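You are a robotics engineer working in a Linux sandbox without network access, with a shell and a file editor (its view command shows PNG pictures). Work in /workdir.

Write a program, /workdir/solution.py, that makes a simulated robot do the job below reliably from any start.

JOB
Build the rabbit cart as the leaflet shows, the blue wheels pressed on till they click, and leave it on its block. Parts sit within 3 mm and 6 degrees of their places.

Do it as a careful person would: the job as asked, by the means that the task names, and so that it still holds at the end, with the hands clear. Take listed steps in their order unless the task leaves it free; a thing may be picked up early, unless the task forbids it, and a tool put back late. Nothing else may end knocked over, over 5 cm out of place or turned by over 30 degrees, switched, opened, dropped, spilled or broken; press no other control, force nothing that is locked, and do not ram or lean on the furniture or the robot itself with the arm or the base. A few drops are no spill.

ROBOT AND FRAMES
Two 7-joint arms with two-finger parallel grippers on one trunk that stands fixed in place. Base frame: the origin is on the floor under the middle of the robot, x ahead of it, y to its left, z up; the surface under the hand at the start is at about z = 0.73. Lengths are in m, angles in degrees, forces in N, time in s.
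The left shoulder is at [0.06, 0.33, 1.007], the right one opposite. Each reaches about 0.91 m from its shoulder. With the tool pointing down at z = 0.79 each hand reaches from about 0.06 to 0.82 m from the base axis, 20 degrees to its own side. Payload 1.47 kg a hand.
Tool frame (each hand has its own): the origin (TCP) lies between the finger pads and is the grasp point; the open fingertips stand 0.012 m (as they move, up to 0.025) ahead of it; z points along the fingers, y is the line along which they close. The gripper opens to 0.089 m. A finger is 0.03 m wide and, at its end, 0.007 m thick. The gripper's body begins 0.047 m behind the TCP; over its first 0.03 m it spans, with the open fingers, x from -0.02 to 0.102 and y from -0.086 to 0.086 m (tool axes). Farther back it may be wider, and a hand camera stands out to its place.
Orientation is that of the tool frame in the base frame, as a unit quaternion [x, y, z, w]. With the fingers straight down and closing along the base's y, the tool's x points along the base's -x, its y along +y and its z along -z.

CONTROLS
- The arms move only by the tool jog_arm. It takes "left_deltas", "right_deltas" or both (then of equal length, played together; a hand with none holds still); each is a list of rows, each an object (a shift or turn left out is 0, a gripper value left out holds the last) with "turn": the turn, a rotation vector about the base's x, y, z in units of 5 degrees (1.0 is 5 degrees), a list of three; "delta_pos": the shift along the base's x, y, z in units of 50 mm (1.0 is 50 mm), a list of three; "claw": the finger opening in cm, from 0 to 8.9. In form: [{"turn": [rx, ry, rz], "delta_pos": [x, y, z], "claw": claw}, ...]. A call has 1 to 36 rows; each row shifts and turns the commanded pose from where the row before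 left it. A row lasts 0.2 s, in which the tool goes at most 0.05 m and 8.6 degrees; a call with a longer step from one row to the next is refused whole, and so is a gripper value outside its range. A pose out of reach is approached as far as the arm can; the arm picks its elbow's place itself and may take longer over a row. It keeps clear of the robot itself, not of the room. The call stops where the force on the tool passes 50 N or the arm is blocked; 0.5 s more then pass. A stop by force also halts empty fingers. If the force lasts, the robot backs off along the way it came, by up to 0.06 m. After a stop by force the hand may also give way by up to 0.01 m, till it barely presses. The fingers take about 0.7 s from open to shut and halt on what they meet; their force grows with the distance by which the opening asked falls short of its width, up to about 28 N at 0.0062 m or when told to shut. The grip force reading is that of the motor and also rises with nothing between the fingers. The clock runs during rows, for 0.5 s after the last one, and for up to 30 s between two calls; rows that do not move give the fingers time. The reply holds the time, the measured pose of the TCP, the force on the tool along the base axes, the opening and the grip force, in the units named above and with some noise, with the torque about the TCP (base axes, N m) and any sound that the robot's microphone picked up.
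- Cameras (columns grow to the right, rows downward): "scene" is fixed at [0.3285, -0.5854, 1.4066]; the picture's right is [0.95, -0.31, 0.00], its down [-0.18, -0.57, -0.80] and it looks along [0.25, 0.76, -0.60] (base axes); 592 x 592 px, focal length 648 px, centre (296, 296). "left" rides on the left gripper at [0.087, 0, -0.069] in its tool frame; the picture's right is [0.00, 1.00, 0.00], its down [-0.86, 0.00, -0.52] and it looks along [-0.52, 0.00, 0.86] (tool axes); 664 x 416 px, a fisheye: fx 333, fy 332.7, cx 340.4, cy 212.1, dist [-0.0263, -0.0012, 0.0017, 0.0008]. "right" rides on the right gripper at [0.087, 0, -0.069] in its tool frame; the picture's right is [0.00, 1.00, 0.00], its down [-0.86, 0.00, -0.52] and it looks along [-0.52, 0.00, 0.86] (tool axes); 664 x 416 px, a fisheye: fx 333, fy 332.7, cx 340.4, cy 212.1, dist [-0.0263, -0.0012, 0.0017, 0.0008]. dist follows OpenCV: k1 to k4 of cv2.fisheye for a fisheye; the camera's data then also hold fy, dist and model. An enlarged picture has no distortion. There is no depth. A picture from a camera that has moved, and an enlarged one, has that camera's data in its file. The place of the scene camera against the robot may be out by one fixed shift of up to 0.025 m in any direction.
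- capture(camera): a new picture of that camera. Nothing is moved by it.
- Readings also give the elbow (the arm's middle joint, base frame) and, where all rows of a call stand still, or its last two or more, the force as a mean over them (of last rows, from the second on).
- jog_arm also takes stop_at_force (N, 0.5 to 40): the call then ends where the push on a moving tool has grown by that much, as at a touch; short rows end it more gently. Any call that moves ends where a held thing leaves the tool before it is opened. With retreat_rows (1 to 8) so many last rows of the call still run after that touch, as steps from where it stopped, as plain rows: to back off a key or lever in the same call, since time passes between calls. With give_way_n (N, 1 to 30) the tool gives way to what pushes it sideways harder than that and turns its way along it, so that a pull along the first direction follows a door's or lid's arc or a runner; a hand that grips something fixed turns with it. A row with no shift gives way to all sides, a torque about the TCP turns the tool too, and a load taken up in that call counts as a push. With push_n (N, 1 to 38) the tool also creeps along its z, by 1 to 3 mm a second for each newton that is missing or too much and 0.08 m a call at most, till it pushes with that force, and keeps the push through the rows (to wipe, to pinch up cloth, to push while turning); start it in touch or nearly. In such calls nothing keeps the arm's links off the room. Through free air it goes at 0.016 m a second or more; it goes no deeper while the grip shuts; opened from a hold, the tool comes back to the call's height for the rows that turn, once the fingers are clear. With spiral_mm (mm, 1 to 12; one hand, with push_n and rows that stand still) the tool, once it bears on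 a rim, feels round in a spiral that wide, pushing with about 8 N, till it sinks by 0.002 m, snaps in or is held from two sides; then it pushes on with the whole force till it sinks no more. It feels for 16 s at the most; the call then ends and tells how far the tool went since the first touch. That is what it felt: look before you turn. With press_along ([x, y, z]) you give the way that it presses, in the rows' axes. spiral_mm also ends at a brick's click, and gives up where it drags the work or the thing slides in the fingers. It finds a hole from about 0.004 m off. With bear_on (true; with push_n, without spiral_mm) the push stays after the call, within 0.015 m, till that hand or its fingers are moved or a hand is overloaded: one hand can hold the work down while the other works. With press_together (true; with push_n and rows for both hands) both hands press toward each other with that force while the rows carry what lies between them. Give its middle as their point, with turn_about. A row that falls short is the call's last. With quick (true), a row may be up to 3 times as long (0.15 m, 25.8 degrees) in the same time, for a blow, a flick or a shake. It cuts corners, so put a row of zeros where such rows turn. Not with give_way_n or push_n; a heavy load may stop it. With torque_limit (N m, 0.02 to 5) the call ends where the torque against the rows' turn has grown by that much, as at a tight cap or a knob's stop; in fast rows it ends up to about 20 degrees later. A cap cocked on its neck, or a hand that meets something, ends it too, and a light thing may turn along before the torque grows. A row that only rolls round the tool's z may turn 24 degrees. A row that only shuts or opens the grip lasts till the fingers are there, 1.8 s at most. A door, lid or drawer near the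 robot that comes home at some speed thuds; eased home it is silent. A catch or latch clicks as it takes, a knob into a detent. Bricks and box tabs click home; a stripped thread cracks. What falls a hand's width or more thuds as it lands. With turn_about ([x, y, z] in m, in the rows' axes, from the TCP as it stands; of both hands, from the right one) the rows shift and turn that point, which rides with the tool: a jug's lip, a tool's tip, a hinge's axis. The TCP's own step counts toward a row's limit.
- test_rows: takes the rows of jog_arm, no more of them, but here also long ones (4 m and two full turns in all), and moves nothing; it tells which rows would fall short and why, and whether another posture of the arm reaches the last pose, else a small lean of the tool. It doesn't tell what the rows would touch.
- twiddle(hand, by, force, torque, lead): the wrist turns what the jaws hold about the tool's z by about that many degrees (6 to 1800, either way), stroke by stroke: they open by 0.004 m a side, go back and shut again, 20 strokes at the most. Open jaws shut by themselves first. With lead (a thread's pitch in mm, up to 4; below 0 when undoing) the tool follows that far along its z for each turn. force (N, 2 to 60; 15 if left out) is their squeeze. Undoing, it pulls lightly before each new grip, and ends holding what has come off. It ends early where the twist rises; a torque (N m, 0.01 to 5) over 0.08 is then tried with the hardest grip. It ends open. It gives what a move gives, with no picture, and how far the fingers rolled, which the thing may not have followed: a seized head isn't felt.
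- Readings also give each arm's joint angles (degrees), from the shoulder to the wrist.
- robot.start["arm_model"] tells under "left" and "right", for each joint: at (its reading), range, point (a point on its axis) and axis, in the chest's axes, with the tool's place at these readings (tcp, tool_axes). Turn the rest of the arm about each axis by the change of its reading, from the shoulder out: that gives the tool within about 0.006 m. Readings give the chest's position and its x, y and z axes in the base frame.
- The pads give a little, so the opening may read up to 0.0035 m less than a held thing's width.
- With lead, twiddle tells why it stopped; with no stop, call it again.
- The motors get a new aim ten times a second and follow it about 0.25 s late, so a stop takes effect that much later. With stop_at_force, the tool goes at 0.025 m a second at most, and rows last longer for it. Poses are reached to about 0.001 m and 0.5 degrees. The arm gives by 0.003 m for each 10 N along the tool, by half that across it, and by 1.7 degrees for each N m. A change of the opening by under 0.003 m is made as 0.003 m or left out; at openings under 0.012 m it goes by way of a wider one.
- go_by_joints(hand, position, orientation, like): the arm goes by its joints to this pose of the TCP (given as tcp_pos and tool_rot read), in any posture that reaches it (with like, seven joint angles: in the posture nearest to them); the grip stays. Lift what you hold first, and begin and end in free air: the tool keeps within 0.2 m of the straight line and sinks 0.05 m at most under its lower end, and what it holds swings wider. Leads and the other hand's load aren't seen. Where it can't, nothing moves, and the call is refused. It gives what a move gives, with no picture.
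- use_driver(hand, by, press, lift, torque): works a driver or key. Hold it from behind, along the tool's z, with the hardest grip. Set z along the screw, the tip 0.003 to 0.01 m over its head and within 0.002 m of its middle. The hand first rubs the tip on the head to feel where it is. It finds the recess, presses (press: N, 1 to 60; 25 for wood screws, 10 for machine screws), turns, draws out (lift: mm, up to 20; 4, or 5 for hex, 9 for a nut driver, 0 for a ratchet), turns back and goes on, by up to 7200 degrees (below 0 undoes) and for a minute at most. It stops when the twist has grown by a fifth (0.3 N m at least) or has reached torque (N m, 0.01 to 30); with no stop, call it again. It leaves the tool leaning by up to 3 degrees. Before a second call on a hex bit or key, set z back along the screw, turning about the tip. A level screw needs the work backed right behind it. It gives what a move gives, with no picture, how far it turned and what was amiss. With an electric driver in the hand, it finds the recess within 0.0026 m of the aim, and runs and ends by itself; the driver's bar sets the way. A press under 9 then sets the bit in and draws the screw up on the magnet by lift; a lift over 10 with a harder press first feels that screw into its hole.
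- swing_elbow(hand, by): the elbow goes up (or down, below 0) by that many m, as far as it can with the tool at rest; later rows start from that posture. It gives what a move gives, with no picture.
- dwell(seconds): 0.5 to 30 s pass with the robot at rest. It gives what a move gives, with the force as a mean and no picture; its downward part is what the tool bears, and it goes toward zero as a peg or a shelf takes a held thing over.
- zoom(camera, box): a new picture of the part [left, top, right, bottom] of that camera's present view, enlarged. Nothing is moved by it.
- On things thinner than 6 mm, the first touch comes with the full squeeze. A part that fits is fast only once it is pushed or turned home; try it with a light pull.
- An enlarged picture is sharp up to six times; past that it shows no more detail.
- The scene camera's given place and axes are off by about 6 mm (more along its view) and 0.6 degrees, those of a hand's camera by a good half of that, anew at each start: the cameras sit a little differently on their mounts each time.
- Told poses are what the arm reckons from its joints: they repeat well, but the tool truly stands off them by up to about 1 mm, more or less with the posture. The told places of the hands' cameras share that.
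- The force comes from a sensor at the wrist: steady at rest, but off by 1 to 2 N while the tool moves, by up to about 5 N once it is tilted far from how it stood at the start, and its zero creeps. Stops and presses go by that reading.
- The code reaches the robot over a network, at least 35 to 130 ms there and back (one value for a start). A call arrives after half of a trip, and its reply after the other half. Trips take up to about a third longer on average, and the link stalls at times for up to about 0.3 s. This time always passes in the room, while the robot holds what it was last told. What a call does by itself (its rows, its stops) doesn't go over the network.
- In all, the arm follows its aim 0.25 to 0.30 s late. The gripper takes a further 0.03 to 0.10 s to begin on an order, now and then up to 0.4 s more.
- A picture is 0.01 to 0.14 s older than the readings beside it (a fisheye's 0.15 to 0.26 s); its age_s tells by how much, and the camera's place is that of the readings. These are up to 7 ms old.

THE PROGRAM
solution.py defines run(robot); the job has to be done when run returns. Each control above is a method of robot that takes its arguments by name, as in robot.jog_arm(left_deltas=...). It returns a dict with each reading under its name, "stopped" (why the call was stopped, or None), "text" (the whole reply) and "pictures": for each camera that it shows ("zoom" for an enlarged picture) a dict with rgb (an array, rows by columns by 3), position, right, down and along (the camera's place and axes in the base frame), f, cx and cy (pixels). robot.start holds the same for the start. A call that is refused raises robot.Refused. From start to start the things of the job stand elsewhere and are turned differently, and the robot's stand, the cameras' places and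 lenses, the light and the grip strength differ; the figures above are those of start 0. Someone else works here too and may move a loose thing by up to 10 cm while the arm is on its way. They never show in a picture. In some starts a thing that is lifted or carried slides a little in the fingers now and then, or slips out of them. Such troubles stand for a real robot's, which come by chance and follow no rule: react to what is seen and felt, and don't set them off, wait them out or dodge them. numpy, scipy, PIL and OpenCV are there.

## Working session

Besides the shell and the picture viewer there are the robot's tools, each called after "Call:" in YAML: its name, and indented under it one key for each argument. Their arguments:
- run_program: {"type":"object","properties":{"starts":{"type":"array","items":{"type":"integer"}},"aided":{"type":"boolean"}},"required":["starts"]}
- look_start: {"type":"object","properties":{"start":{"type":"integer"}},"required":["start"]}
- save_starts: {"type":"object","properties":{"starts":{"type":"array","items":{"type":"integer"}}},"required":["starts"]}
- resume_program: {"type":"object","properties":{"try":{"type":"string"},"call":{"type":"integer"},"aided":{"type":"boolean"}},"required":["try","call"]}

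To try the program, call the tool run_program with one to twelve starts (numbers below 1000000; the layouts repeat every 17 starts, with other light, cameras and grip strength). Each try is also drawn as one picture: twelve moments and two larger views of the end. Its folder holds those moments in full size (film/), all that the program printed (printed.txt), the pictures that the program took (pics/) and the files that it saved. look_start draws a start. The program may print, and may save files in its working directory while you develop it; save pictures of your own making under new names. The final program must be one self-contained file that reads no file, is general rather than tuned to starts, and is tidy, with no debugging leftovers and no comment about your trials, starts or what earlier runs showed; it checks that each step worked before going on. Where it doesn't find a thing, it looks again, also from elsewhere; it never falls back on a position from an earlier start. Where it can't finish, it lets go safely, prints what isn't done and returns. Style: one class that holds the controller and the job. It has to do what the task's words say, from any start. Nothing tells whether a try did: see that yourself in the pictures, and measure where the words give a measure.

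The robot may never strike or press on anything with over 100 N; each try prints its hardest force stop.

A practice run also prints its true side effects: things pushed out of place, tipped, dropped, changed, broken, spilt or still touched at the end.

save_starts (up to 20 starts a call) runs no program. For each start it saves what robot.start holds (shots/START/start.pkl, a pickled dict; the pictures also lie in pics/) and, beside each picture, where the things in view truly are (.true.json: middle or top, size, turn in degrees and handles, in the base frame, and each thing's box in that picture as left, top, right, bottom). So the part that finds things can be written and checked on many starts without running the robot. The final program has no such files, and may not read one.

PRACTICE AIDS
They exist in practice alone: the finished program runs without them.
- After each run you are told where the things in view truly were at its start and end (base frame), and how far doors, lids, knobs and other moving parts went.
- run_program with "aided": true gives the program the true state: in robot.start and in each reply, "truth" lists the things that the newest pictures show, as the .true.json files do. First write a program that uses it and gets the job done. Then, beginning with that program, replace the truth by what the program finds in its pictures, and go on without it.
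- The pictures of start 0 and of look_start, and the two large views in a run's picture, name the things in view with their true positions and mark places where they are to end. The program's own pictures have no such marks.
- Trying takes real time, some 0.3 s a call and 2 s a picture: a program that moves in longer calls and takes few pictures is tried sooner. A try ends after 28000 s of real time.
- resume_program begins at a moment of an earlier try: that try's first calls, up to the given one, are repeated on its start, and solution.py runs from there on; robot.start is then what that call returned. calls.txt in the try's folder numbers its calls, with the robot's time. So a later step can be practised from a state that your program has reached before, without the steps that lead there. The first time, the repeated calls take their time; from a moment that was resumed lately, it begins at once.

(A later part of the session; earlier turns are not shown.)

```bash
cd /workdir; cat src/4_job.py
```

```text
# ---------------------------------------------------------------- controller and job

SIDE = {"left": 1, "right": -1}
OTHER = {"left": "right", "right": "left"}
REST_JOINTS = {"left": [-15, 35, 0, 85, -40, 70, 90], "right": [15, 35, 0, 85, 40, 70, -90]}
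BOARD_HEIGHT = 0.75
NARROW = 14
THIN = 8
WIDE = 0.4
SPRING_BACK = 0.7 * MM
DROOP = 5
WORST_COST = 45
ATTEMPTS = 14
REPEATS = 4

# Wide views of the left hand (the right one's mirror them): heading, lean, position, centre and size of the view.
OUTLOOKS = [(-90, 50, (-0.05, 0.33, 0.18), (0, 0.08), 0.6), (-90, 18, (-0.04, 0.23, 0.2), (0, 0.14), 0.46)]
FURTHER_OUTLOOKS = [(-90, 0, (-0.03, 0.35, 0.24), (0, 0.3), 0.55),
                    (-20, 20, (-0.17, 0.14, 0.22), (0.02, 0.1), 0.5),
                    (-90, 25, (-0.15, 0.15, 0.22), (-0.08, 0.02), 0.45),
                    (-90, 30, (0.08, 0.2, 0.2), (0.08, 0.04), 0.45)]


class CartBuilder:
    """Drives the two arms and builds the cart. A step that goes wrong raises RuntimeError and is tried again."""

    def __init__(self, robot):
        self.robot = robot
        self.state = dict(robot.start)
        self.to_board = {hand: frame(origin=(0, 0, -BOARD_HEIGHT)) for hand in HANDS}
        self.mount = {hand: np.eye(4) for hand in HANDS}
        self.cast = {hand: np.zeros(2) for hand in HANDS}
        self.lens = {}
        for hand in HANDS:
            picture = robot.start["pictures"][hand]
            self.lens[hand] = Record(camera=inverse(self.told(hand)) @ camera_of(picture), f=picture["f"],
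                                     middle=np.array([picture["cx"], picture["cy"]]),
                                     size=np.array(picture["rgb"].shape[1::-1]))
        self.fixtures = [thing("board", np.eye(4)), thing("leaflet", np.eye(4))]
        self.parts = []
        self.body = self.block = self.held = None
        self.clicked = set()
        self.failed_picks = []

    # ------------------------------------------------------------ readings

    def call(self, control, **arguments):
        reply = getattr(self.robot, control)(**arguments)
        self.state.update(reply)
        self.carry()
        if self.held and (self.width(self.held.hand) < self.held.width - 4
                          or "left the tool" in (reply["stopped"] or "")):
            self.check_hold()
        return reply

    def check_hold(self):
        """Lets the fingers come to rest; unless they shut, the part has only slid to where it is thinner."""
        self.state.update(self.robot.dwell(seconds=1))
        self.held.width = self.width(self.held.hand)
        if self.held.width < 2:
            kind, self.held = self.held.part.kind, None
            raise RuntimeError(f"the {kind} slipped out of the fingers")

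    def carry(self):
        if self.held:
            self.held.part.pose = self.tool(self.held.hand) @ self.held.grip

    def told(self, hand):
        return frame(Rotation.from_quat(self.state[f"{hand}_tool_rot"]).as_matrix(), self.state[f"{hand}_tcp_pos"])

    def tool(self, hand):
        return self.to_board[hand] @ self.told(hand)

    def width(self, hand):
        return self.state[f"{hand}_width"] / MM

    def force(self, hand):
        return self.to_board[hand][:3, :3] @ self.state[f"{hand}_force"]

    def shoulder(self, hand):
        return mapped(self.to_board[hand], np.add(self.state["chest position"], (0.06, 0.33 * SIDE[hand], 0)))

    def bearing(self, hand):
        x, y, _ = -self.shoulder(hand)
        return np.degrees(np.arctan2(y, x))

    def things(self, without=None):
        return [item for item in self.fixtures + self.parts if item is not without]

    def obstacles(self, without=None):
        return skin_of(self.things(without))

    # ------------------------------------------------------------ moves

    def row(self, hand, shift, rotation=(0, 0, 0)):
        to_base = self.to_board[hand][:3, :3].T
        return {"delta_pos": (to_base @ shift / 0.05).tolist(), "turn": (to_base @ rotation / 5).tolist()}

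    def rows(self, hand, waypoints, step, degrees):
        poses = [self.tool(hand)]
        for waypoint in waypoints:
            poses += between(poses[-1], waypoint, self.bearing(hand), step, degrees)
        return [self.row(hand, b[:3, 3] - a[:3, 3], turn_between(a, b)) for a, b in zip(poses, poses[1:])]

    def move(self, hand, *waypoints, step=0.03, **options):
        """Goes through poses in straight lines; tells whether it got through without a stop."""
        rows = self.rows(hand, waypoints, step, 7) + [{}, {}]
        return not any(self.call("jog_arm", **{f"{hand}_deltas": rows[k:k + 36]}, **options)["stopped"]
                       for k in range(0, len(rows), 36))

    def feel(self, hand, goal, force=4):
        """Goes slowly, and stops at a touch."""
        return self.move(hand, goal, step=4 * MM, stop_at_force=force)

    def settle(self, hand, goal, tip=(0, 0, 0), tolerance=0.6):
        """Corrects the pose till a point of the tool is within `tolerance` mm of where the goal has it.

        The arm's aim moves in steps of about a millimetre, so smaller errors are taken up by turning.
        """
        for _ in range(8):
            tool = self.tool(hand)
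            rotation = turn_between(tool, goal)
            rotation *= abs(rotation) > 0.9
            lever = tool[:3, :3] @ tip
            shift = mapped(goal, tip) - mapped(tool, tip) - np.cross(np.radians(rotation), lever)
            miss = shift * (abs(shift) / MM > tolerance)
            if not rotation.any() and not miss.any():
                return
            if np.linalg.norm(shift) > 0.03 or np.linalg.norm(rotation) > 8:
                break
            if not rotation.any() and abs(miss).max() < 0.7 * MM and np.linalg.norm(lever) > 0.04:
                shift, rotation = np.zeros(3), np.degrees(np.cross(lever, miss)) / (lever @ lever)
            self.call("jog_arm", **{f"{hand}_deltas": [self.row(hand, shift, rotation), {}, {}]})
        tool = self.tool(hand)
        if np.linalg.norm(mapped(goal, tip) - mapped(tool, tip)) > 4 * MM or abs(turn_between(tool, goal)).max() > 3:
            raise RuntimeError(f"the {hand} hand did not get where it was sent")

    def claw(self, hand, *widths):
        """Takes the fingers through some openings; as a stop halts them, the last one is then asked for again."""
        rows = [{"claw": width / 10} for width in widths] + [{}]
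        if self.call("jog_arm", **{f"{hand}_deltas": rows})["stopped"]:
            self.call("jog_arm", **{f"{hand}_deltas": rows[-2:]})

    def reaches(self, hand, pose):
        """Whether the arm can follow to a pose from above, and a little beyond it."""
        beyond = shifted(pose, 0.02 * unit(pose[:3, 3] - self.shoulder(hand)))
        rows = self.rows(hand, [shifted(pose, 0.07 * Z), pose, beyond], 0.2, 30)
        return "fall short" not in self.robot.test_rows(**{f"{hand}_deltas": rows})["text"]

    def travel(self, hand, goal):
        """Goes up, across and down to a pose, as low as keeps the hand and its load clear of everything.

        A load is raised only as far as each half of the way needs. If it has slid in the fingers, it may touch down
        early; the hand then ends a little above that.
        """
        load = self.held if self.held and self.held.hand == hand else None
        points, start = self.obstacles(load and load.part), self.tool(hand)

        def clear(pose):
            for sag in np.linspace(0, FITTING[load.part.kind].sag * MM, 3) if load else ():
                hull, carried = SHAPES[load.part.kind].hull, shifted(pose @ load.grip, -sag * Z)
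                if mapped(carried, hull.corners)[:, 2].min() < 5 * MM or touches([hull], carried, points, 0.012):
                    return False
            return hand_fits(pose, self.width(hand), points, 0.01)

        line, path = between(start, goal, self.bearing(hand), 0.015, 8), [start]
        for end in [line[len(line) // 2], goal] if load else [goal]:
            for level in np.arange(0, 0.24, 0.015):
                up, over = (shifted(pose, Z * max(level - pose[2, 3], 0)) for pose in (path[-1], end))
                if clear(up) and all(map(clear, between(up, over, self.bearing(hand), 0.015, 8)[::-1])):
                    break
            path += [up, over]
        if not self.move(hand, *path[1:]):
            raise RuntimeError(f"the {hand} hand met something on its way")
        if over[2, 3] > goal[2, 3] and not self.feel(hand, goal, 5):
            self.move(hand, shifted(self.tool(hand), 0.03 * Z), step=0.01)
            if not load:
                raise RuntimeError(f"the {hand} hand met something on its way down")
        elif np.linalg.norm(self.tool(hand)[:3, 3] - goal[:3, 3]) > 3 * MM:
            self.settle(hand, goal)

    def take_posture(self, hand, pose):
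        told = inverse(self.to_board[hand]) @ pose
        self.call("go_by_joints", hand=hand, position=told[:3, 3].tolist(), like=REST_JOINTS[hand],
                  orientation=Rotation.from_matrix(told[:3, :3]).as_quat().tolist())

    def park(self, hand):
        """Takes a hand to its end of the board, from where it overlooks the mat."""
        pose = frame(tool_axes(-90 * SIDE[hand], 50), (-0.05, 0.33 * SIDE[hand], 0.18))
        if np.linalg.norm(self.tool(hand)[:3, 3] - pose[:3, 3]) > 0.02:
            try:
                self.travel(hand, pose)
            except RuntimeError:
                self.move(hand, shifted(self.tool(hand), 0.05 * Z))
            self.take_posture(hand, pose)
        if abs(self.width(hand) - NARROW) > 3:
            self.claw(hand, NARROW)

    # ------------------------------------------------------------ seeing

    def photograph(self, hand, pixel, half):
        lens, tool = self.lens[hand], self.tool(hand)
        half = np.minimum(half, lens.size / 2)
        pixel = np.clip(pixel, half, lens.size - half)
        picture = self.robot.zoom(camera=hand, box=[int(v) for v in (*(pixel - half), *(pixel + half))])
        picture = picture["pictures"]["zoom"]
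        in_tool = self.mount[hand] @ inverse(self.told(hand)) @ camera_of(picture)
        view = make_view(picture, tool @ in_tool, self.cast[hand])
        view.in_tool, self.cast[hand] = in_tool, view.cast
        view.hands = [Record(pieces=hand_pieces(round(self.width(name))), pose=self.tool(name)) for name in HANDS]
        return view

    def look(self, hand, centre, size, doubt=1.0):
        """An enlarged picture of the space round a point; the mat's grid tells where the hand truly is."""
        lens = self.lens[hand]
        local = mapped(inverse(self.tool(hand) @ lens.camera), centre)
        view = self.photograph(hand, lens.middle + lens.f * np.radians(angle_between(local, Z)) * unit(local[:2]),
                               lens.f * np.arctan(size / 2 / np.linalg.norm(local)))
        if size > WIDE:
            fit_camera(view, board_sightings, [0.016, 0.008, 0.004, 0.002], 3 * MM * doubt, 0.15 * doubt)
        view.located = fit_camera(view, grid_sightings, [3 * MM, 2 * MM, MM], doubt * MM, 0.15 * doubt)
        drift = (view.camera @ inverse(view.in_tool) - self.tool(hand))[:3, 3]
        self.to_board[hand] = shifted(self.to_board[hand], drift)
        view.hands[HANDS.index(hand)].pose = self.tool(hand)
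        self.carry()
        return view

    def find_board(self, hand):
        """Sets the board's frame from the mat's outline in the hand's whole field of view."""
        lens = self.lens[hand]
        view = self.photograph(hand, lens.middle, lens.size)
        mask = cv2.morphologyEx(np.uint8(view.likeness["mat"] > 0.5), cv2.MORPH_OPEN, np.ones((5, 5), np.uint8))
        _, labels, stats, _ = cv2.connectedComponentsWithStats(mask)
        if len(stats) < 2:
            return False
        directions = rays(view, np.argwhere(labels == 1 + stats[1:, cv2.CC_STAT_AREA].argmax())[:, ::-1])
        points = view.camera[:3, 3] - directions * (view.camera[2, 3] / directions[:, 2:])
        (x, y), (across, along), angle = cv2.minAreaRect(np.float32(points[:, :2]))
        angle = (angle + 90 * (across > along) + 90) % 180 - 90
        view.camera = inverse(frame(turn(Z, angle), (x, y, 0))) @ view.camera
        view.hands = [Record(pieces=view.hands[HANDS.index(hand)].pieces, pose=view.camera @ inverse(view.in_tool))]
        if not fit_camera(view, board_sightings, [0.03, 0.015, 0.008, 0.004, 0.002], 0.02, 1):
            return False
        self.align(hand, view.camera @ inverse(view.in_tool))
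        return True

    def align(self, hand, tool):
        """Sets the board's frame, which is level, from where the tool is seen in it."""
        rotation = turn(Z, turn_between(self.told(hand), tool)[2])
        self.to_board[hand] = frame(rotation, tool[:3, 3] - rotation @ self.told(hand)[:3, 3])

    def calibrate(self, hand):
        """Works out how the camera sits on the hand from a picture that shows the fingers before the grid."""
        self.claw(hand, 40)
        for lean, x in ((45, 0.02), (35, 0.05), (52, 0.0)):
            self.move(hand, frame(tool_axes(-90 * SIDE[hand], lean), (x, 0.15 * SIDE[hand], 0.14)))
            self.look(hand, (0, 0.06 * SIDE[hand], 0), 0.45, 2.5)
            view = self.look(hand, mapped(self.tool(hand), 0.01 * Z), 0.1, 2.5)
            view.hands = []
            fingers = finger_pieces(self.width(hand))
            starts = [Record(pieces=fingers, pose=shifted(self.tool(hand), depth * view.camera[:3, 2]))
                      for depth in (0, 0.008, 0.016)]
            pose, agreement, _ = max((fit_thing(start, [view], self.fixtures, 10 * MM, 8 * MM, 0.3)
                                      for start in starts), key=lambda fit: fit[1])
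            if view.located and agreement > 0.52:
                self.align(hand, pose)
                self.mount[hand] = inverse(self.tool(hand)) @ view.camera @ inverse(view.in_tool)
                return
        raise RuntimeError(f"the {hand} camera does not show its fingers clearly")

    def set_up(self):
        """Brings the arms into their working posture, finds the board and calibrates the cameras."""
        for hand in sorted(HANDS, key=lambda name: SIDE[name] * self.told(name)[1, 3]):
            self.take_posture(hand, self.to_board[hand] @ frame(tool_axes(-90 * SIDE[hand], 40),
                                                                (0.5, 0.3 * SIDE[hand], 1.0)))
            self.claw(hand, NARROW)
        for hand in HANDS:
            for shift in ((0.05, 0, 0.06), (0.05, -0.08 * SIDE[hand], 0.03), (-0.1, 0.12 * SIDE[hand], 0.03), None):
                if self.find_board(hand):
                    break
                if shift is None:
                    raise RuntimeError("the board is not in sight")
                self.move(hand, shifted(self.tool(hand), shift))
        for hand in HANDS:
            self.park(OTHER[hand])
            self.calibrate(hand)

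    def overlook(self, hand, outlooks):
        """Wide pictures of the board from a hand, which then goes back to its end of it."""
< truncated lines 292-595 >
...axle may be tipped up by the red wheel's weight."""
        pose = self.target(place)
        if place.kind == "wheel":
            rise = (mapped(self.axle_at(place).pose, TIP["axle"]) - pose[:3, 3])[2] / MM
            pose = shifted(pose, np.clip(rise - 1.2, -0.3, 1) * MM * Z)
        return pose

    def line_up(self, place, hands, gap, bias):
        """Moves and looks in turns till the held part stands in line, `gap` mm before its place.

        A part that has entered keeps its aim, as it takes the light body along with every correction.
        """
        hand, part = self.held.hand, self.held.part
        for turns in range(5):
            if gap > place.entry or self.held.aim is None:
                self.held.aim = self.aim(place)
            pose = shifted(before(self.held.aim, place, gap), bias)
            miss = (mapped(pose, TIP[part.kind]) - mapped(part.pose, TIP[part.kind])) / MM
            if (abs(miss) < np.add(place.play, 0.1 * turns)).all() and offset_from(part, pose).angle < 1.8:
                return
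            goal = self.tool_for(pose)
            if not self.feel(hand, goal):
                return
            self.settle(hand, goal, mapped(self.held.grip, TIP[part.kind]), place.play)
            self.watch_entry(place, hands)

    def watch_entry(self, place, hands):
        """Looks at the held part and its place.

        An axle's rod is also fitted by itself while its tip shows, as the wheel's long outline can outweigh the tip.
        """
        part = self.held.part
        if part.kind == "wheel":
            self.watch_axle(place)
        centre = (2 * middle(part) + mapped(self.target(place), SHAPES[part.kind].centre)) / 3
        views = self.watch(hands, part, centre, 0.2)
        if part.kind == "axle" and offset_from(part, self.target(place)).gap > place.entry:
            rod = Record(pieces=part.pieces[1:], pose=part.pose)
            part.pose = fit_thing(rod, views, self.things(part), 6 * MM, 0.05 * MM, 6)[0]
            self.refit(part, views)
            self.carry()

    def watch_axle(self, place):
        axle = self.axle_at(place)
        self.watch(["left"], axle, mapped(axle.pose, 0.015 * Z), 0.2)

    def feel_for_slot(self, place):
        """Pushes on if the rabbit's tab, which has little play, only rubs in its slot.

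        If it stands on the rim, it circles there under a light push till it sinks; only a grip on the rabbit's
        faces is firm enough for that.
        """
        hand, gap = self.held.hand, offset_from(self.held.part, self.target(place)).gap
        if place.slack < gap < place.entry - 2.5:
            self.feel(hand, shifted(self.tool(hand), -gap * MM * Z), 5)
        elif gap > place.slack and self.held.width < THIN:
            self.call("jog_arm", **{f"{hand}_deltas": [{}, {}]}, push_n=4, spiral_mm=3, press_along=[0, 0, -1])

    def insert(self, place, hands):
        """Guides the held part into its place stage by stage, and backs off where it does not go in."""
        hand, part = self.held.hand, self.held.part
        if self.entered(part, place):
            self.watch_entry(place, hands)
            gap = offset_from(part, self.target(place)).gap
            stages = place.stages[sum(stage > gap for stage in place.stages[1:-1]):]
        else:
            self.lift()
            self.travel(hand, shifted(self.tool_for(before(self.target(place), place, place.stages[0])), 0.014 * Z))
            self.watch_entry(place, hands)
            stages = place.stages[1:]
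        stage = misses = 0
        while stage + 1 < len(stages):
            pose = self.target(place)
            way = pose[:3, :3] @ WAY_IN[part.kind]
            last = self.tool_for(before(pose, place, stages[-1] + place.slack))
            if not hand_fits(last, self.held.width, self.obstacles(part), -0.5 * MM):
                raise RuntimeError(f"the {part.kind} has slid too far in the fingers")
            sideways = ((0, 0), (0, 1), (0, -1), (1, 0), (-1, 0), (0, 2), (0, -2))[misses]
            self.line_up(place, hands, stages[stage], pose[:3, :2] @ sideways * 1.5 * place.play * MM)
            gap = offset_from(part, self.target(place)).gap
            free = self.feel(hand, shifted(self.tool(hand), (gap - stages[stage + 1]) * MM * way), 3)
            if part.kind == "rabbit" and not free:
                self.feel_for_slot(place)
            self.watch_entry(place, hands)
            if offset_from(part, self.target(place)).gap < stages[stage + 1] + place.slack:
                stage += 1
                continue
            misses += 1
            gap = offset_from(part, pose).gap
            self.move(hand, shifted(self.tool(hand), min(gap - stages[stage], -3) * MM * way), step=4 * MM)
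            if misses == 7:
                raise RuntimeError(f"the {part.kind} does not go in")
            self.watch_entry(place, hands)
        self.let_go()

    # ------------------------------------------------------------ pressing a wheel on

    def touch_cap(self, hand, place, wheel):
        """Sets the shut fingertips against a wheel's cap; gives the point of them that touches.

        An axle is pushed on till its wheel has the right distance from the body.
        """
        way, lean = self.body.pose[:3, 1] * -SIDE[hand], 45
        nose = np.array([15.2, 0, finger_reach(0) + 0.2]) * MM
        self.claw(hand, 0)

        def pose(gap, pitch):
            axes = self.body.pose[:3, :3] @ turn(Y, -pitch) @ tool_axes(-90 * SIDE[hand], lean)
            hub = self.seat(place)[:3, 3]
            return frame(axes, hub + ((wheel.pose[:3, 3] - hub) @ way - 6 * MM - gap) * way - axes @ nose)

        pitch = next((pitch for pitch in (0, 10, 20, 30) if self.reaches(hand, pose(0, pitch))), 30)
        self.travel(hand, pose(0.02, pitch))
        self.watch([hand], wheel, wheel.pose[:3, 3] + 0.02 * way, 0.2)
        if wheel.kind == "wheel" and not self.on_axle(wheel, place):
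            raise RuntimeError("the wheel has come off its axle")
        spare = (self.body.pose[:3, 3] - wheel.pose[:3, 3]) @ way - WHEEL_TRACK / 2
        self.move(hand, pose(5 * MM, pitch), step=0.01)
        self.settle(hand, pose(5 * MM, pitch), nose)
        self.feel(hand, pose(-spare * (wheel.kind == "axle"), pitch), 3)
        return nose

    def on_axle(self, wheel, place):
        offset = offset_from(wheel, self.target(place))
        return offset.gap < 7.5 and offset.miss < 3 and offset.angle < 25

    def press(self, nose, shifts, most):
        """Squeezes an axle and its blue wheel between both hands' fingertips; tells whether it clicked.

        The arms bend under the load, so each step also steers the fingertips, which are to end `shifts` away.
        The push stops growing when a hand is pushed aside or anything but the other hand bears it.
        """
        way = {hand: self.body.pose[:3, 1] * -SIDE[hand] for hand in HANDS}
        goal = {hand: mapped(self.tool(hand), nose) + shifts[hand] + SPRING_BACK * self.to_board[hand][:3, 0]
                for hand in HANDS}
        zero = {hand: self.force(hand) for hand in HANDS}

        def error(hand):
            return goal[hand] - mapped(self.tool(hand), nose)

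        def load(hand):
            return zero[hand] - self.force(hand)

        def step(push):
            rows = {}
            for hand in HANDS:
                advance = (np.clip(0.6 * (push - load(hand) @ way[hand]), -4, 2.5) * MM
                           + 0.35 * (error(OTHER[hand]) - error(hand)) @ way[hand])
                rows[f"{hand}_deltas"] = [self.row(hand, 0.7 * error(hand) + advance * way[hand]), {}, {}]
            return self.call("jog_arm", **rows)

        def amiss():
            return (np.linalg.norm(sum(map(load, HANDS))) > 5
                    or max(np.linalg.norm(np.cross(load(hand), way[hand])) for hand in HANDS) > 4.5
                    or sum(error(hand) @ way[hand] for hand in HANDS) < -6 * MM)

        for push in range(2, most + 1, 2):
            reply = step(push)
            clicked = "snap" in reply.get("heard", "")
            if clicked or reply["stopped"] or amiss():
                break
        for push in [*range(int(min(load(hand) @ way[hand] for hand in HANDS)) - 2, 3, -3), 3, 3, 3, 2]:
            step(push)
        self.call("jog_arm", **{f"{hand}_deltas": [self.row(hand, -4 * MM * way[hand])] * 4 + [{}] for hand in HANDS})
        return clicked

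    # ------------------------------------------------------------ the job

    def candidates(self, place):
        """The parts that may go into a place: one that has entered it, else one that lies about, else any."""
        taken = [self.occupant(other) for other in PLACES[:PLACES.index(place)] if other.kind == place.kind]
        loose = [part for part in self.of_kind(place.kind) if not any(part is other for other in taken)]
        if not loose:
            raise RuntimeError(f"no {place.kind} is in sight")
        holders = [item.pose[:2, 3] for item in self.fixtures if item.kind == f"{place.kind} holder"]
        astray = [part for part in loose if all(np.linalg.norm(part.pose[:2, 3] - spot) > 0.02 for spot in holders)]
        return [part for part in loose if self.entered(part, place)] or astray or loose

    def choose(self, place):
        """A plan that brings a part into its place; a part that lies awkwardly is first laid down better."""
        parts = self.candidates(place)
        for _ in range(4):
            plan = self.direct_plan(place, parts)
            if plan:
                return plan
            for hand in HANDS:
                self.park(hand)
            plan = next(filter(None, (self.detour_plan(place, part) for part in parts)), None)
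            if not plan:
                break
            self.pick(plan)
            self.lift()
            self.set_down(plan.goal)
            self.watch([plan.hand], plan.part, middle(plan.part), 0.2)
            self.park(plan.hand)
        raise RuntimeError(f"the {place.kind} lies where it cannot be gripped")

    def stand_by(self, hand):
        """Takes a hand to where its camera looks across the deck."""
        side = SIDE[hand]
        self.travel(hand, frame(tool_axes(-90 * side, 60), self.block[:3, 3] + (-0.03, 0.16 * side, 0.11)))

    def fit_part(self, place):
        """Puts a part in; for those that go in from above, the other hand's camera helps."""
        plan = self.choose(place)
        other, hands = OTHER[plan.hand], [plan.hand] if place.kind == "axle" else HANDS
        if other in hands and not self.trespass(plan.hand, np.array([plan.tool, plan.last])).any():
            self.stand_by(other)
        else:
            self.park(other)
        self.pick(plan)
        self.insert(place, hands)
        self.watch(hands, plan.part, middle(plan.part), 0.2)

    def mount_wheel(self, place):
        """Backs the axle with the left hand, slides a blue wheel on with the right, and presses it home.

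        A wheel that is home already is only held lightly. Either way the cart ends in the middle of its block.
        """
        axle, wheel, plan = self.axle_at(place), self.occupant(place), None
        most = 4 if self.done(place) else 32
        if wheel is None or not self.on_axle(wheel, place):
            plan = self.choose(place)
            wheel = plan.part
        self.touch_cap("left", place, axle)
        self.watch_axle(place)
        if plan:
            self.pick(plan)
            self.insert(place, ["right"])
            wheel.pose = turned(wheel.pose, turn(self.body.pose[:3, 0], DROOP), wheel.pose[:3, 3])
        nose = self.touch_cap("right", place, wheel)
        along, across = self.body.pose[:3, :2].T
        shifts, ends = {}, {}
        for hand, part in (("left", axle), ("right", wheel)):
            seat = frame(turn(X, 90 * SIDE[hand]), place.pose[:3, 3] * (1, -SIDE[hand], 1))
            ends[hand] = self.block @ seat
            shifts[hand] = ((ends[hand] - self.body.pose @ seat)[:3, 3] @ along * along
                            + (ends[hand] - part.pose)[:3, 3] @ across * across)
        if self.press(nose, shifts, most):
            self.clicked.add(place.name)
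        self.put(self.body, self.block)
        for hand, part in (("left", axle), ("right", wheel)):
            part.pose = ends[hand]
            self.watch([hand], part, part.pose[:3, 3] - 0.02 * SIDE[hand] * across, 0.2)
        self.stand_by("left")

    def done(self, place):
        if self.block is None:
            return False
        if place.kind == "body":
            return (abs(self.body_shift()) < (2, 3, 3)).all()
        part = self.occupant(place)
        if part is None:
            return False
        offset = offset_from(part, self.target(place))
        if place.kind == "axle":
            return offset.gap < 7
        if place.kind == "wheel":
            return offset.gap < (1.6 if place.name in self.clicked else 0.3)
        return np.hypot(offset.gap, offset.miss) < 2.7 and offset.angle < 5.5

    def undone(self):
        return [place for place in PLACES if not self.done(place)]

    def make_safe(self):
        """Empties the hands and takes them clear of the cart."""
        with suppress(RuntimeError, self.robot.Refused):
            if self.held:
                self.put_aside()
        with suppress(RuntimeError, self.robot.Refused):
            if self.held:
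                self.let_go()
        for hand in HANDS:
            with suppress(RuntimeError, self.robot.Refused):
                self.park(hand)

    def build(self):
        """Works through the leaflet; after a mishap, and at the end, the whole board is looked over again."""
        self.set_up()
        troubles = Counter()
        for _ in range(ATTEMPTS):
            try:
                self.make_safe()
                self.survey()
                if not self.undone():
                    return
                for _ in PLACES:
                    for place in self.undone()[:1]:
                        if place.kind in ("wheel", "body"):
                            self.mount_wheel(place if place.kind == "wheel" else FRONT_WHEEL)
                        else:
                            self.fit_part(place)
                        if not self.done(place):
                            raise RuntimeError(f"{place.name} is not in place yet")
            except (RuntimeError, self.robot.Refused) as trouble:
                print(f"Mishap: {trouble}.")
                troubles[str(trouble)] += 1
                if troubles[str(trouble)] == REPEATS:
                    break
        self.make_safe()


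def run(robot):
    builder = CartBuilder(robot)
    try:
        builder.build()
    except (RuntimeError, robot.Refused) as trouble:
        print(f"Stopped: {trouble}.")
    missing = [place.name for place in builder.undone()]
    print("Not done: " + ", ".join(missing) + "." if missing else "The rabbit cart is built.")
```

```bash
cd /workdir; sed -n 290,600p src/4_job.py
```

```text
    def overlook(self, hand, outlooks):
        """Wide pictures of the board from a hand, which then goes back to its end of it."""
        side, views = SIDE[hand], []
        for heading, lean, (x, y, z), (centre_x, centre_y), size in outlooks:
            self.move(hand, frame(tool_axes(heading * side, lean), (x, y * side, z)))
            views.append(self.look(hand, (centre_x, centre_y * side, 0), size))
        self.park(hand)
        return [view for view in views if view.located]

    def refit(self, part, views, reaches=(2, 6), hidden_will_do=False):
        """Updates a part's pose from pictures; tells whether they show it about where it was."""
        held = self.holds(part)
        axes = self.tool(self.held.hand)[:3, :3] if held else np.eye(3)
        shift, tilt = np.array([(1, 0.15, 1), (0.2, 1, 0.2)] if held else np.ones((2, 3)))
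        fits = []
        for reach in reaches:
            expected = shift * reach * MM / 2, tilt * reach, axes
            fits.append(fit_thing(part, views, self.things(part), reach * MM, *expected))
            if fits[-1][1] > convincing(part.kind) + 0.2:
                break
        pose, agreement, tried = max(fits, key=lambda fit: fit[1])
        if agreement < convincing(part.kind) or tried < 30:
            return hidden_will_do and fits[0][2] < 30
        self.put(part, pose)
        return True

    def holds(self, part):
        return self.held is not None and self.held.part is part

    def put(self, part, pose):
        """Notes a part's new pose; what is on the body goes along with it."""
        if part is self.body:
            for rider in [other for other in self.parts if self.on_cart(other) and not self.holds(other)]:
                rider.pose = pose @ inverse(part.pose) @ rider.pose
        part.pose = pose
        if self.holds(part):
            self.held.grip = inverse(self.tool(self.held.hand)) @ pose
            self.carry()

    def survey(self):
        """Brings the list of parts up to date; for those not found it looks again from elsewhere.

        Loose parts are searched for first, as they may hide those on the cart.
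        """
        views = [view for hand in HANDS for view in self.overlook(hand, OUTLOOKS)]
        doubtful = sorted((part for part in self.parts if not self.refit(part, views)), key=self.on_cart)
        for part in doubtful:
            if not self.refit(part, views):
                self.parts = [other for other in self.parts if other is not part]
                self.search_parts(views)
        if not (len(self.parts) == len(PLACES) if doubtful else self.search_parts(views)):
            self.search_parts(views + [view for hand in HANDS for view in self.overlook(hand, FURTHER_OUTLOOKS)])
        if not self.of_kind("body"):
            raise RuntimeError("the body is not in sight")
        self.body = self.of_kind("body")[0]
        self.block = next((item.pose for item in self.fixtures if item.kind == "body holder"), None)
        if self.block is None or (abs(self.body_shift()) > (15, 3, 3)).any():
            raise RuntimeError("the body is not on its block")

    def body_shift(self):
        """How far the body stands from the middle of its block, in mm."""
        return mapped(inverse(self.block), self.body.pose[:3, 3]) / MM

    def search_parts(self, views):
        """Searches the pictures for the parts that are missing from the list; tells whether it is full."""
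        for kind in MARKS:
            while len(self.of_kind(kind)) < sum(place.kind == kind for place in PLACES):
                pose = search(kind, views, self.things())
                if pose is None:
                    break
                self.parts.append(thing(kind, pose))
                self.fixtures += holder_of(self.parts[-1]) if self.block is None else []
        return len(self.parts) == len(PLACES)

    def of_kind(self, kind):
        return [part for part in self.parts if part.kind == kind]

    def watch(self, hands, part, centre, size):
        """Looks at a part and at the body from some hands, and gives the pictures."""
        views = [self.look(hand, centre, size) for hand in hands]
        if np.linalg.norm(middle(self.body) - centre) < 0.12:
            if not self.refit(self.body, views, (3, 10), hidden_will_do=True):
                raise RuntimeError("the body is not where it was expected")
        if not self.refit(part, views, hidden_will_do=self.holds(part)):
            pose = search(part.kind, views, self.things(part), near=part.pose)
            if pose is None:
                raise RuntimeError(f"the {part.kind} is not where it was expected")
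            self.put(part, pose)
        return views

    # ------------------------------------------------------------ planning

    def seat(self, place):
        """Where the leaflet has a place, as the body stands now."""
        return self.body.pose @ place.pose

    def target(self, place):
        """Where a part is to go: to its seat, though a blue wheel goes as far as its axle takes it."""
        pose = self.seat(place)
        if place.kind == "wheel":
            way = pose[:3, 2]
            pose = shifted(pose, way * ((self.axle_at(place).pose[:3, 3] - pose[:3, 3]) @ way - WHEEL_TRACK))
        return pose

    def axle_at(self, place):
        hole = mapped(self.body.pose, place.pose[:3, 3] * (1, 0, 1))
        return min(self.of_kind("axle"), key=lambda axle: np.linalg.norm(middle(axle) - hole))

    def entered(self, part, place):
        if part.kind != place.kind or part.kind == "body" or part.kind == "wheel" and not self.of_kind("axle"):
            return False
        offset = offset_from(part, self.target(place))
        return -8 < offset.gap < place.entry - 1 and offset.miss < 6 and offset.angle < 25

    def on_cart(self, part):
        return any(self.entered(part, place) for place in PLACES)

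    def occupant(self, place):
        return next((part for part in self.parts if self.entered(part, place)), None)

    def trespass(self, hand, tools):
        """How far a hand, or its wrist, goes into the other hand's room."""
        sideways = (np.array([tools[..., 1, 3], wrist_of(tools)[..., 1]]) - self.block[1, 3]) * SIDE[hand]
        return np.maximum(-sideways.min(0) - 0.04, 0)

    def stance(self, hand, part, pose, picking, style=None):
        """What each grasp costs, in each roll, for picking a part up at a pose or for putting it there.

        A style is given for fitting the part; the other hand helps with that and needs its room.
        A rabbit that stands on its edge is taken only by its faces, as any other grip would topple it.
        Tool poses close to one at which a pick has failed cost more.
        """
        options, turns = grasps(part.kind), rolls(part.kind, pose)
        tools = turns[None] @ np.array([grasp.pose for grasp in options])[:, None]
        tips = np.einsum("rij,gkj->grki", turns[:, :3, :3], [grasp.tips for grasp in options]) + pose[:3, 3]
        x, y, z = np.moveaxis(tools[..., :3, :3], -1, 0)
        facing, lean = turn(Z, self.bearing(hand))[:, 0], np.degrees(np.arccos(np.clip(-z[..., 2], -1, 1)))
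        forward, trespass = unit(x + z * x[..., 2:]) @ facing, self.trespass(hand, tools)
        costs = (np.maximum(lean - 40, 0) / 12 + np.maximum(-forward - 0.3, 0) * 4 + (x[..., 2] < -0.1)
                 + np.maximum(-z @ facing - 0.2, 0) * 5 + trespass * 30)
        if picking:
            costs += abs(y[..., 2]) * 8 + [[grasp.dislike] for grasp in options]
            costs += np.linalg.norm(pose[:2, 3] - self.block[:2, 3])
            for failed in self.failed_picks:
                costs += 6 * (np.linalg.norm((tools - failed) * (1, 1, 1, 10), axis=(-2, -1)) < 0.5)
            if part.kind == "rabbit" and abs(pose[2, 1]) < 0.2:
                costs[[grasp.width > THIN for grasp in options]] = np.inf
        if style is not None:
            style = self.block[:3, :3] @ tool_axes(style[0] * SIDE[hand], style[1])
            alike = (np.einsum("grij,ij->gr", tools[..., :3, :3], style) - 1) / 2
            costs += (0.005 if picking else 0.07) * np.degrees(np.arccos(np.clip(alike, 0.5, 1)))
            costs[trespass > 0.02] = np.inf
        possible = ((lean < 72) & (forward > -0.9) & (tips[..., 2] > ground(tips)).all(-1)
                    & within_reach(self.shoulder(hand), tools))
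        return Record(hand=hand, part=part, pose=pose, turns=turns, picking=picking, checked=set(), reached={},
                      costs=np.where(possible, costs, np.inf))

    def usable(self, stance, grasp, roll, others):
        """Whether the hand can come down to a grasp, shut or open there, and go up again."""
        tool, own = stance.turns[roll] @ grasp.pose, skin_of([thing(stance.part.kind, stance.pose)])
        opening = grasp.opening if stance.picking else grasp.width + 8
        if not (all(hand_fits(shifted(tool, lift * Z), opening, points, 0.8 * MM)
                    for lift in (0, 0.008, 0.016, 0.028, 0.04, 0.06) for points in (own, others))
                and hand_fits(tool, grasp.width, others, 0.5 * MM) and hand_fits(tool, grasp.width + 3, own, 0)):
            return False
        if (grasp.key, roll) not in stance.reached:
            stance.reached[grasp.key, roll] = len(stance.reached) < 40 and self.reaches(stance.hand, tool)
        return stance.reached[grasp.key, roll]

    def plan(self, start, end):
        """The best grasp that suits two stances, or None; grasps are checked only when their turn comes."""
        options, others = grasps(start.part.kind), self.obstacles(start.part)
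        while True:
            totals = start.costs.min(1) + end.costs.min(1)
            g = totals.argmin()
            if totals[g] > WORST_COST:
                return None
            for stance in (start, end):
                roll = stance.costs[g].argmin()
                if (g, roll) not in stance.checked and not self.usable(stance, options[g], roll, others):
                    stance.costs[g, roll] = np.inf
                    break
                stance.checked.add((g, roll))
            else:
                tool, last = (stance.turns[stance.costs[g].argmin()] @ options[g].pose for stance in (start, end))
                return Record(part=start.part, hand=start.hand, grasp=options[g], cost=totals[g], goal=end.pose,
                              tool=tool, last=last)

    def first_leg(self, routes):
        """The plan that begins the cheapest route that can be taken; a route's legs are pairs of stances."""
        def least_cost(route):
            return sum((start.costs.min(1) + end.costs.min(1)).min() for start, end in route)

        best, lowest = None, WORST_COST
        for route in sorted(routes, key=least_cost):
            if least_cost(route) < lowest:
                plans = list(takewhile(bool, (self.plan(*leg) for leg in route)))
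                if len(plans) == len(route) and least_cost(route) < lowest:
                    best, lowest = plans[0], least_cost(route)
        return best

    def free_poses(self, hand, part, rotations):
        """Ways to lay a part on roomy pieces of the mat, those near a hand first."""
        points = skin_of(self.things(part)[1:])
        spots = np.array(list(product(np.arange(-0.1, 0.09, 0.015), np.arange(-0.21, 0.22, 0.015))))
        room = cKDTree(points[:, :2]).query(spots)[0]
        chosen = []
        for k in np.argsort(0.1 * np.linalg.norm(spots - self.shoulder(hand)[:2], axis=1) - np.minimum(room, 0.065)):
            if room[k] > 0.035 and all(np.linalg.norm(spots[k] - spot) > 0.04 for spot in chosen):
                chosen.append(spots[k])
        poses = [resting(part.kind, rotation, spot) for spot in chosen[:8] for rotation in rotations]
        return [pose for pose in poses if not touches([SHAPES[part.kind].hull], pose, points, 8 * MM)]

    def fitting_stances(self, place, part):
        """For each hand that may do it, the stance in which a part is put into its place."""
        goal = before(self.seat(place), place, place.stages[-1])
        return {hand: self.stance(hand, part, goal, False, place.style) for hand in place.hands}

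    def direct_plan(self, place, parts):
        return self.first_leg([[(self.stance(hand, part, part.pose, True, place.style), end)] for part in parts
                               for hand, end in self.fitting_stances(place, part).items()])

    def detour_plan(self, place, part):
        """A plan that lays a part down so that it can then be fitted, or else just takes it into the open."""
        starts = [self.stance(hand, part, part.pose, True) for hand in HANDS]
        routes, rests = [], [turn(Z, yaw) @ rest for rest in RESTS[part.kind] for yaw in (0, 90, 180, 270)]
        for hand, end in self.fitting_stances(place, part).items():
            for pose in self.free_poses(hand, part, rests):
                fitting = self.stance(hand, part, pose, True, place.style), end
                routes += [[(start, self.stance(start.hand, part, pose, False)), fitting] for start in starts]
        return self.first_leg(routes) or self.first_leg(
            [[(start, self.stance(start.hand, part, pose, False))] for start in starts
             for pose in self.free_poses(start.hand, part, [part.pose[:3, :3]])
             if np.linalg.norm(pose[:3, 3] - part.pose[:3, 3]) > 0.04])

    # ------------------------------------------------------------ handling

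    def pick(self, plan):
        """Takes hold of a part, after another look at it from close by."""
        hand, part, grasp = plan.hand, plan.part, plan.grasp
        self.failed_picks.append(plan.tool)
        self.claw(hand, grasp.opening)
        planned = thing(part.kind, part.pose)
        self.travel(hand, shifted(plan.tool, 0.045 * Z))
        self.watch([hand], part, middle(part), 0.17)
        rotation = (swing(planned.pose[:3, 2], part.pose[:3, 2]) if part.kind in ROUND
                    else part.pose[:3, :3] @ planned.pose[:3, :3].T)
        moved = middle(part) - middle(planned)
        if np.linalg.norm(moved) > 8 * MM or np.trace(rotation) < 1 + 2 * np.cos(np.radians(10)):
            raise RuntimeError(f"the {part.kind} has moved")
        pivot = plan.tool[:3, 3]
        tool = shifted(plan.tool, middle(part) + rotation @ (pivot - middle(planned)) - pivot)
        self.move(hand, shifted(tool, 0.04 * Z))
        if not self.feel(hand, tool, 5) and self.tool(hand)[2, 3] > tool[2, 3] + 2 * MM:
            raise RuntimeError(f"the fingers met something above the {part.kind}")
        self.settle(hand, tool)
        self.claw(hand, grasp.width + 2.5, grasp.width - 1, 0)
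        if not -4.5 < self.width(hand) - grasp.width < 3.5:
            self.claw(hand, grasp.opening)
            raise RuntimeError(f"the fingers did not close on the {part.kind} as planned")
        self.failed_picks.pop()
        self.held = Record(hand=hand, part=part, grip=inverse(self.tool(hand)) @ part.pose, width=self.width(hand),
                           axes=plan.last[:3, :3], aim=None)

    def tool_for(self, pose):
        """The tool pose that brings the held part to a pose; a round part keeps its planned roll."""
        rotation = self.held.axes @ self.held.grip[:3, :3]
        rotation = swing(rotation[:, 2], pose[:3, 2]) @ rotation if self.held.part.kind in ROUND else pose[:3, :3]
        return frame(rotation, pose[:3, 3]) @ inverse(self.held.grip)

    def lift(self):
        hand, part = self.held.hand, self.held.part
        shift = way_out(part, self.things(part), self.tool(hand), self.held.width)
        if shift.any():
            self.feel(hand, shifted(self.tool(hand), shift), 3)
        if not self.move(hand, shifted(self.tool(hand), 0.035 * Z), step=0.01):
            raise RuntimeError(f"the {part.kind} is caught")

    def let_go(self):
        """Opens the fingers and draws them up till they could shut without catching anything."""
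        hand, width, self.held = self.held.hand, self.held.width, None
        self.claw(hand, min(width + 9, 89))
        poses, points = [shifted(self.tool(hand), lift * Z) for lift in np.arange(0.05, 0.12, 0.01)], self.obstacles()
        self.move(hand, next((pose for pose in poses if hand_fits(pose, 0, points, 6 * MM)), poses[-1]), step=0.012)

    def set_down(self, pose):
        hand, part = self.held.hand, self.held.part
        self.travel(hand, shifted(self.tool_for(pose), 0.015 * Z))
        self.watch([hand], part, middle(part), 0.16)
        self.move(hand, shifted(self.tool_for(pose), 0.01 * Z))
        self.feel(hand, self.tool_for(pose), 3)
        self.let_go()

    def put_aside(self):
        """Lays the held part on a free piece of the mat, unless it has entered its place."""
        hand, part = self.held.hand, self.held.part
        if not self.on_cart(part):
            points = self.obstacles(part)
            self.held.axes = self.tool(hand)[:3, :3]
            for pose in self.free_poses(hand, part, [part.pose[:3, :3]]):
                if hand_fits(self.tool_for(pose), self.held.width + 9, points, MM):
                    return self.set_down(pose)
        return self.let_go()

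    def aim(self, place):
        """Where a part is steered to; a blue wheel's axle may be tipped up by the red wheel's weight."""
        pose = self.target(place)
        if place.kind == "wheel":
            rise = (mapped(self.axle_at(place).pose, TIP["axle"]) - pose[:3, 3])[2] / MM
            pose = shifted(pose, np.clip(rise - 1.2, -0.3, 1) * MM * Z)
        return pose
```

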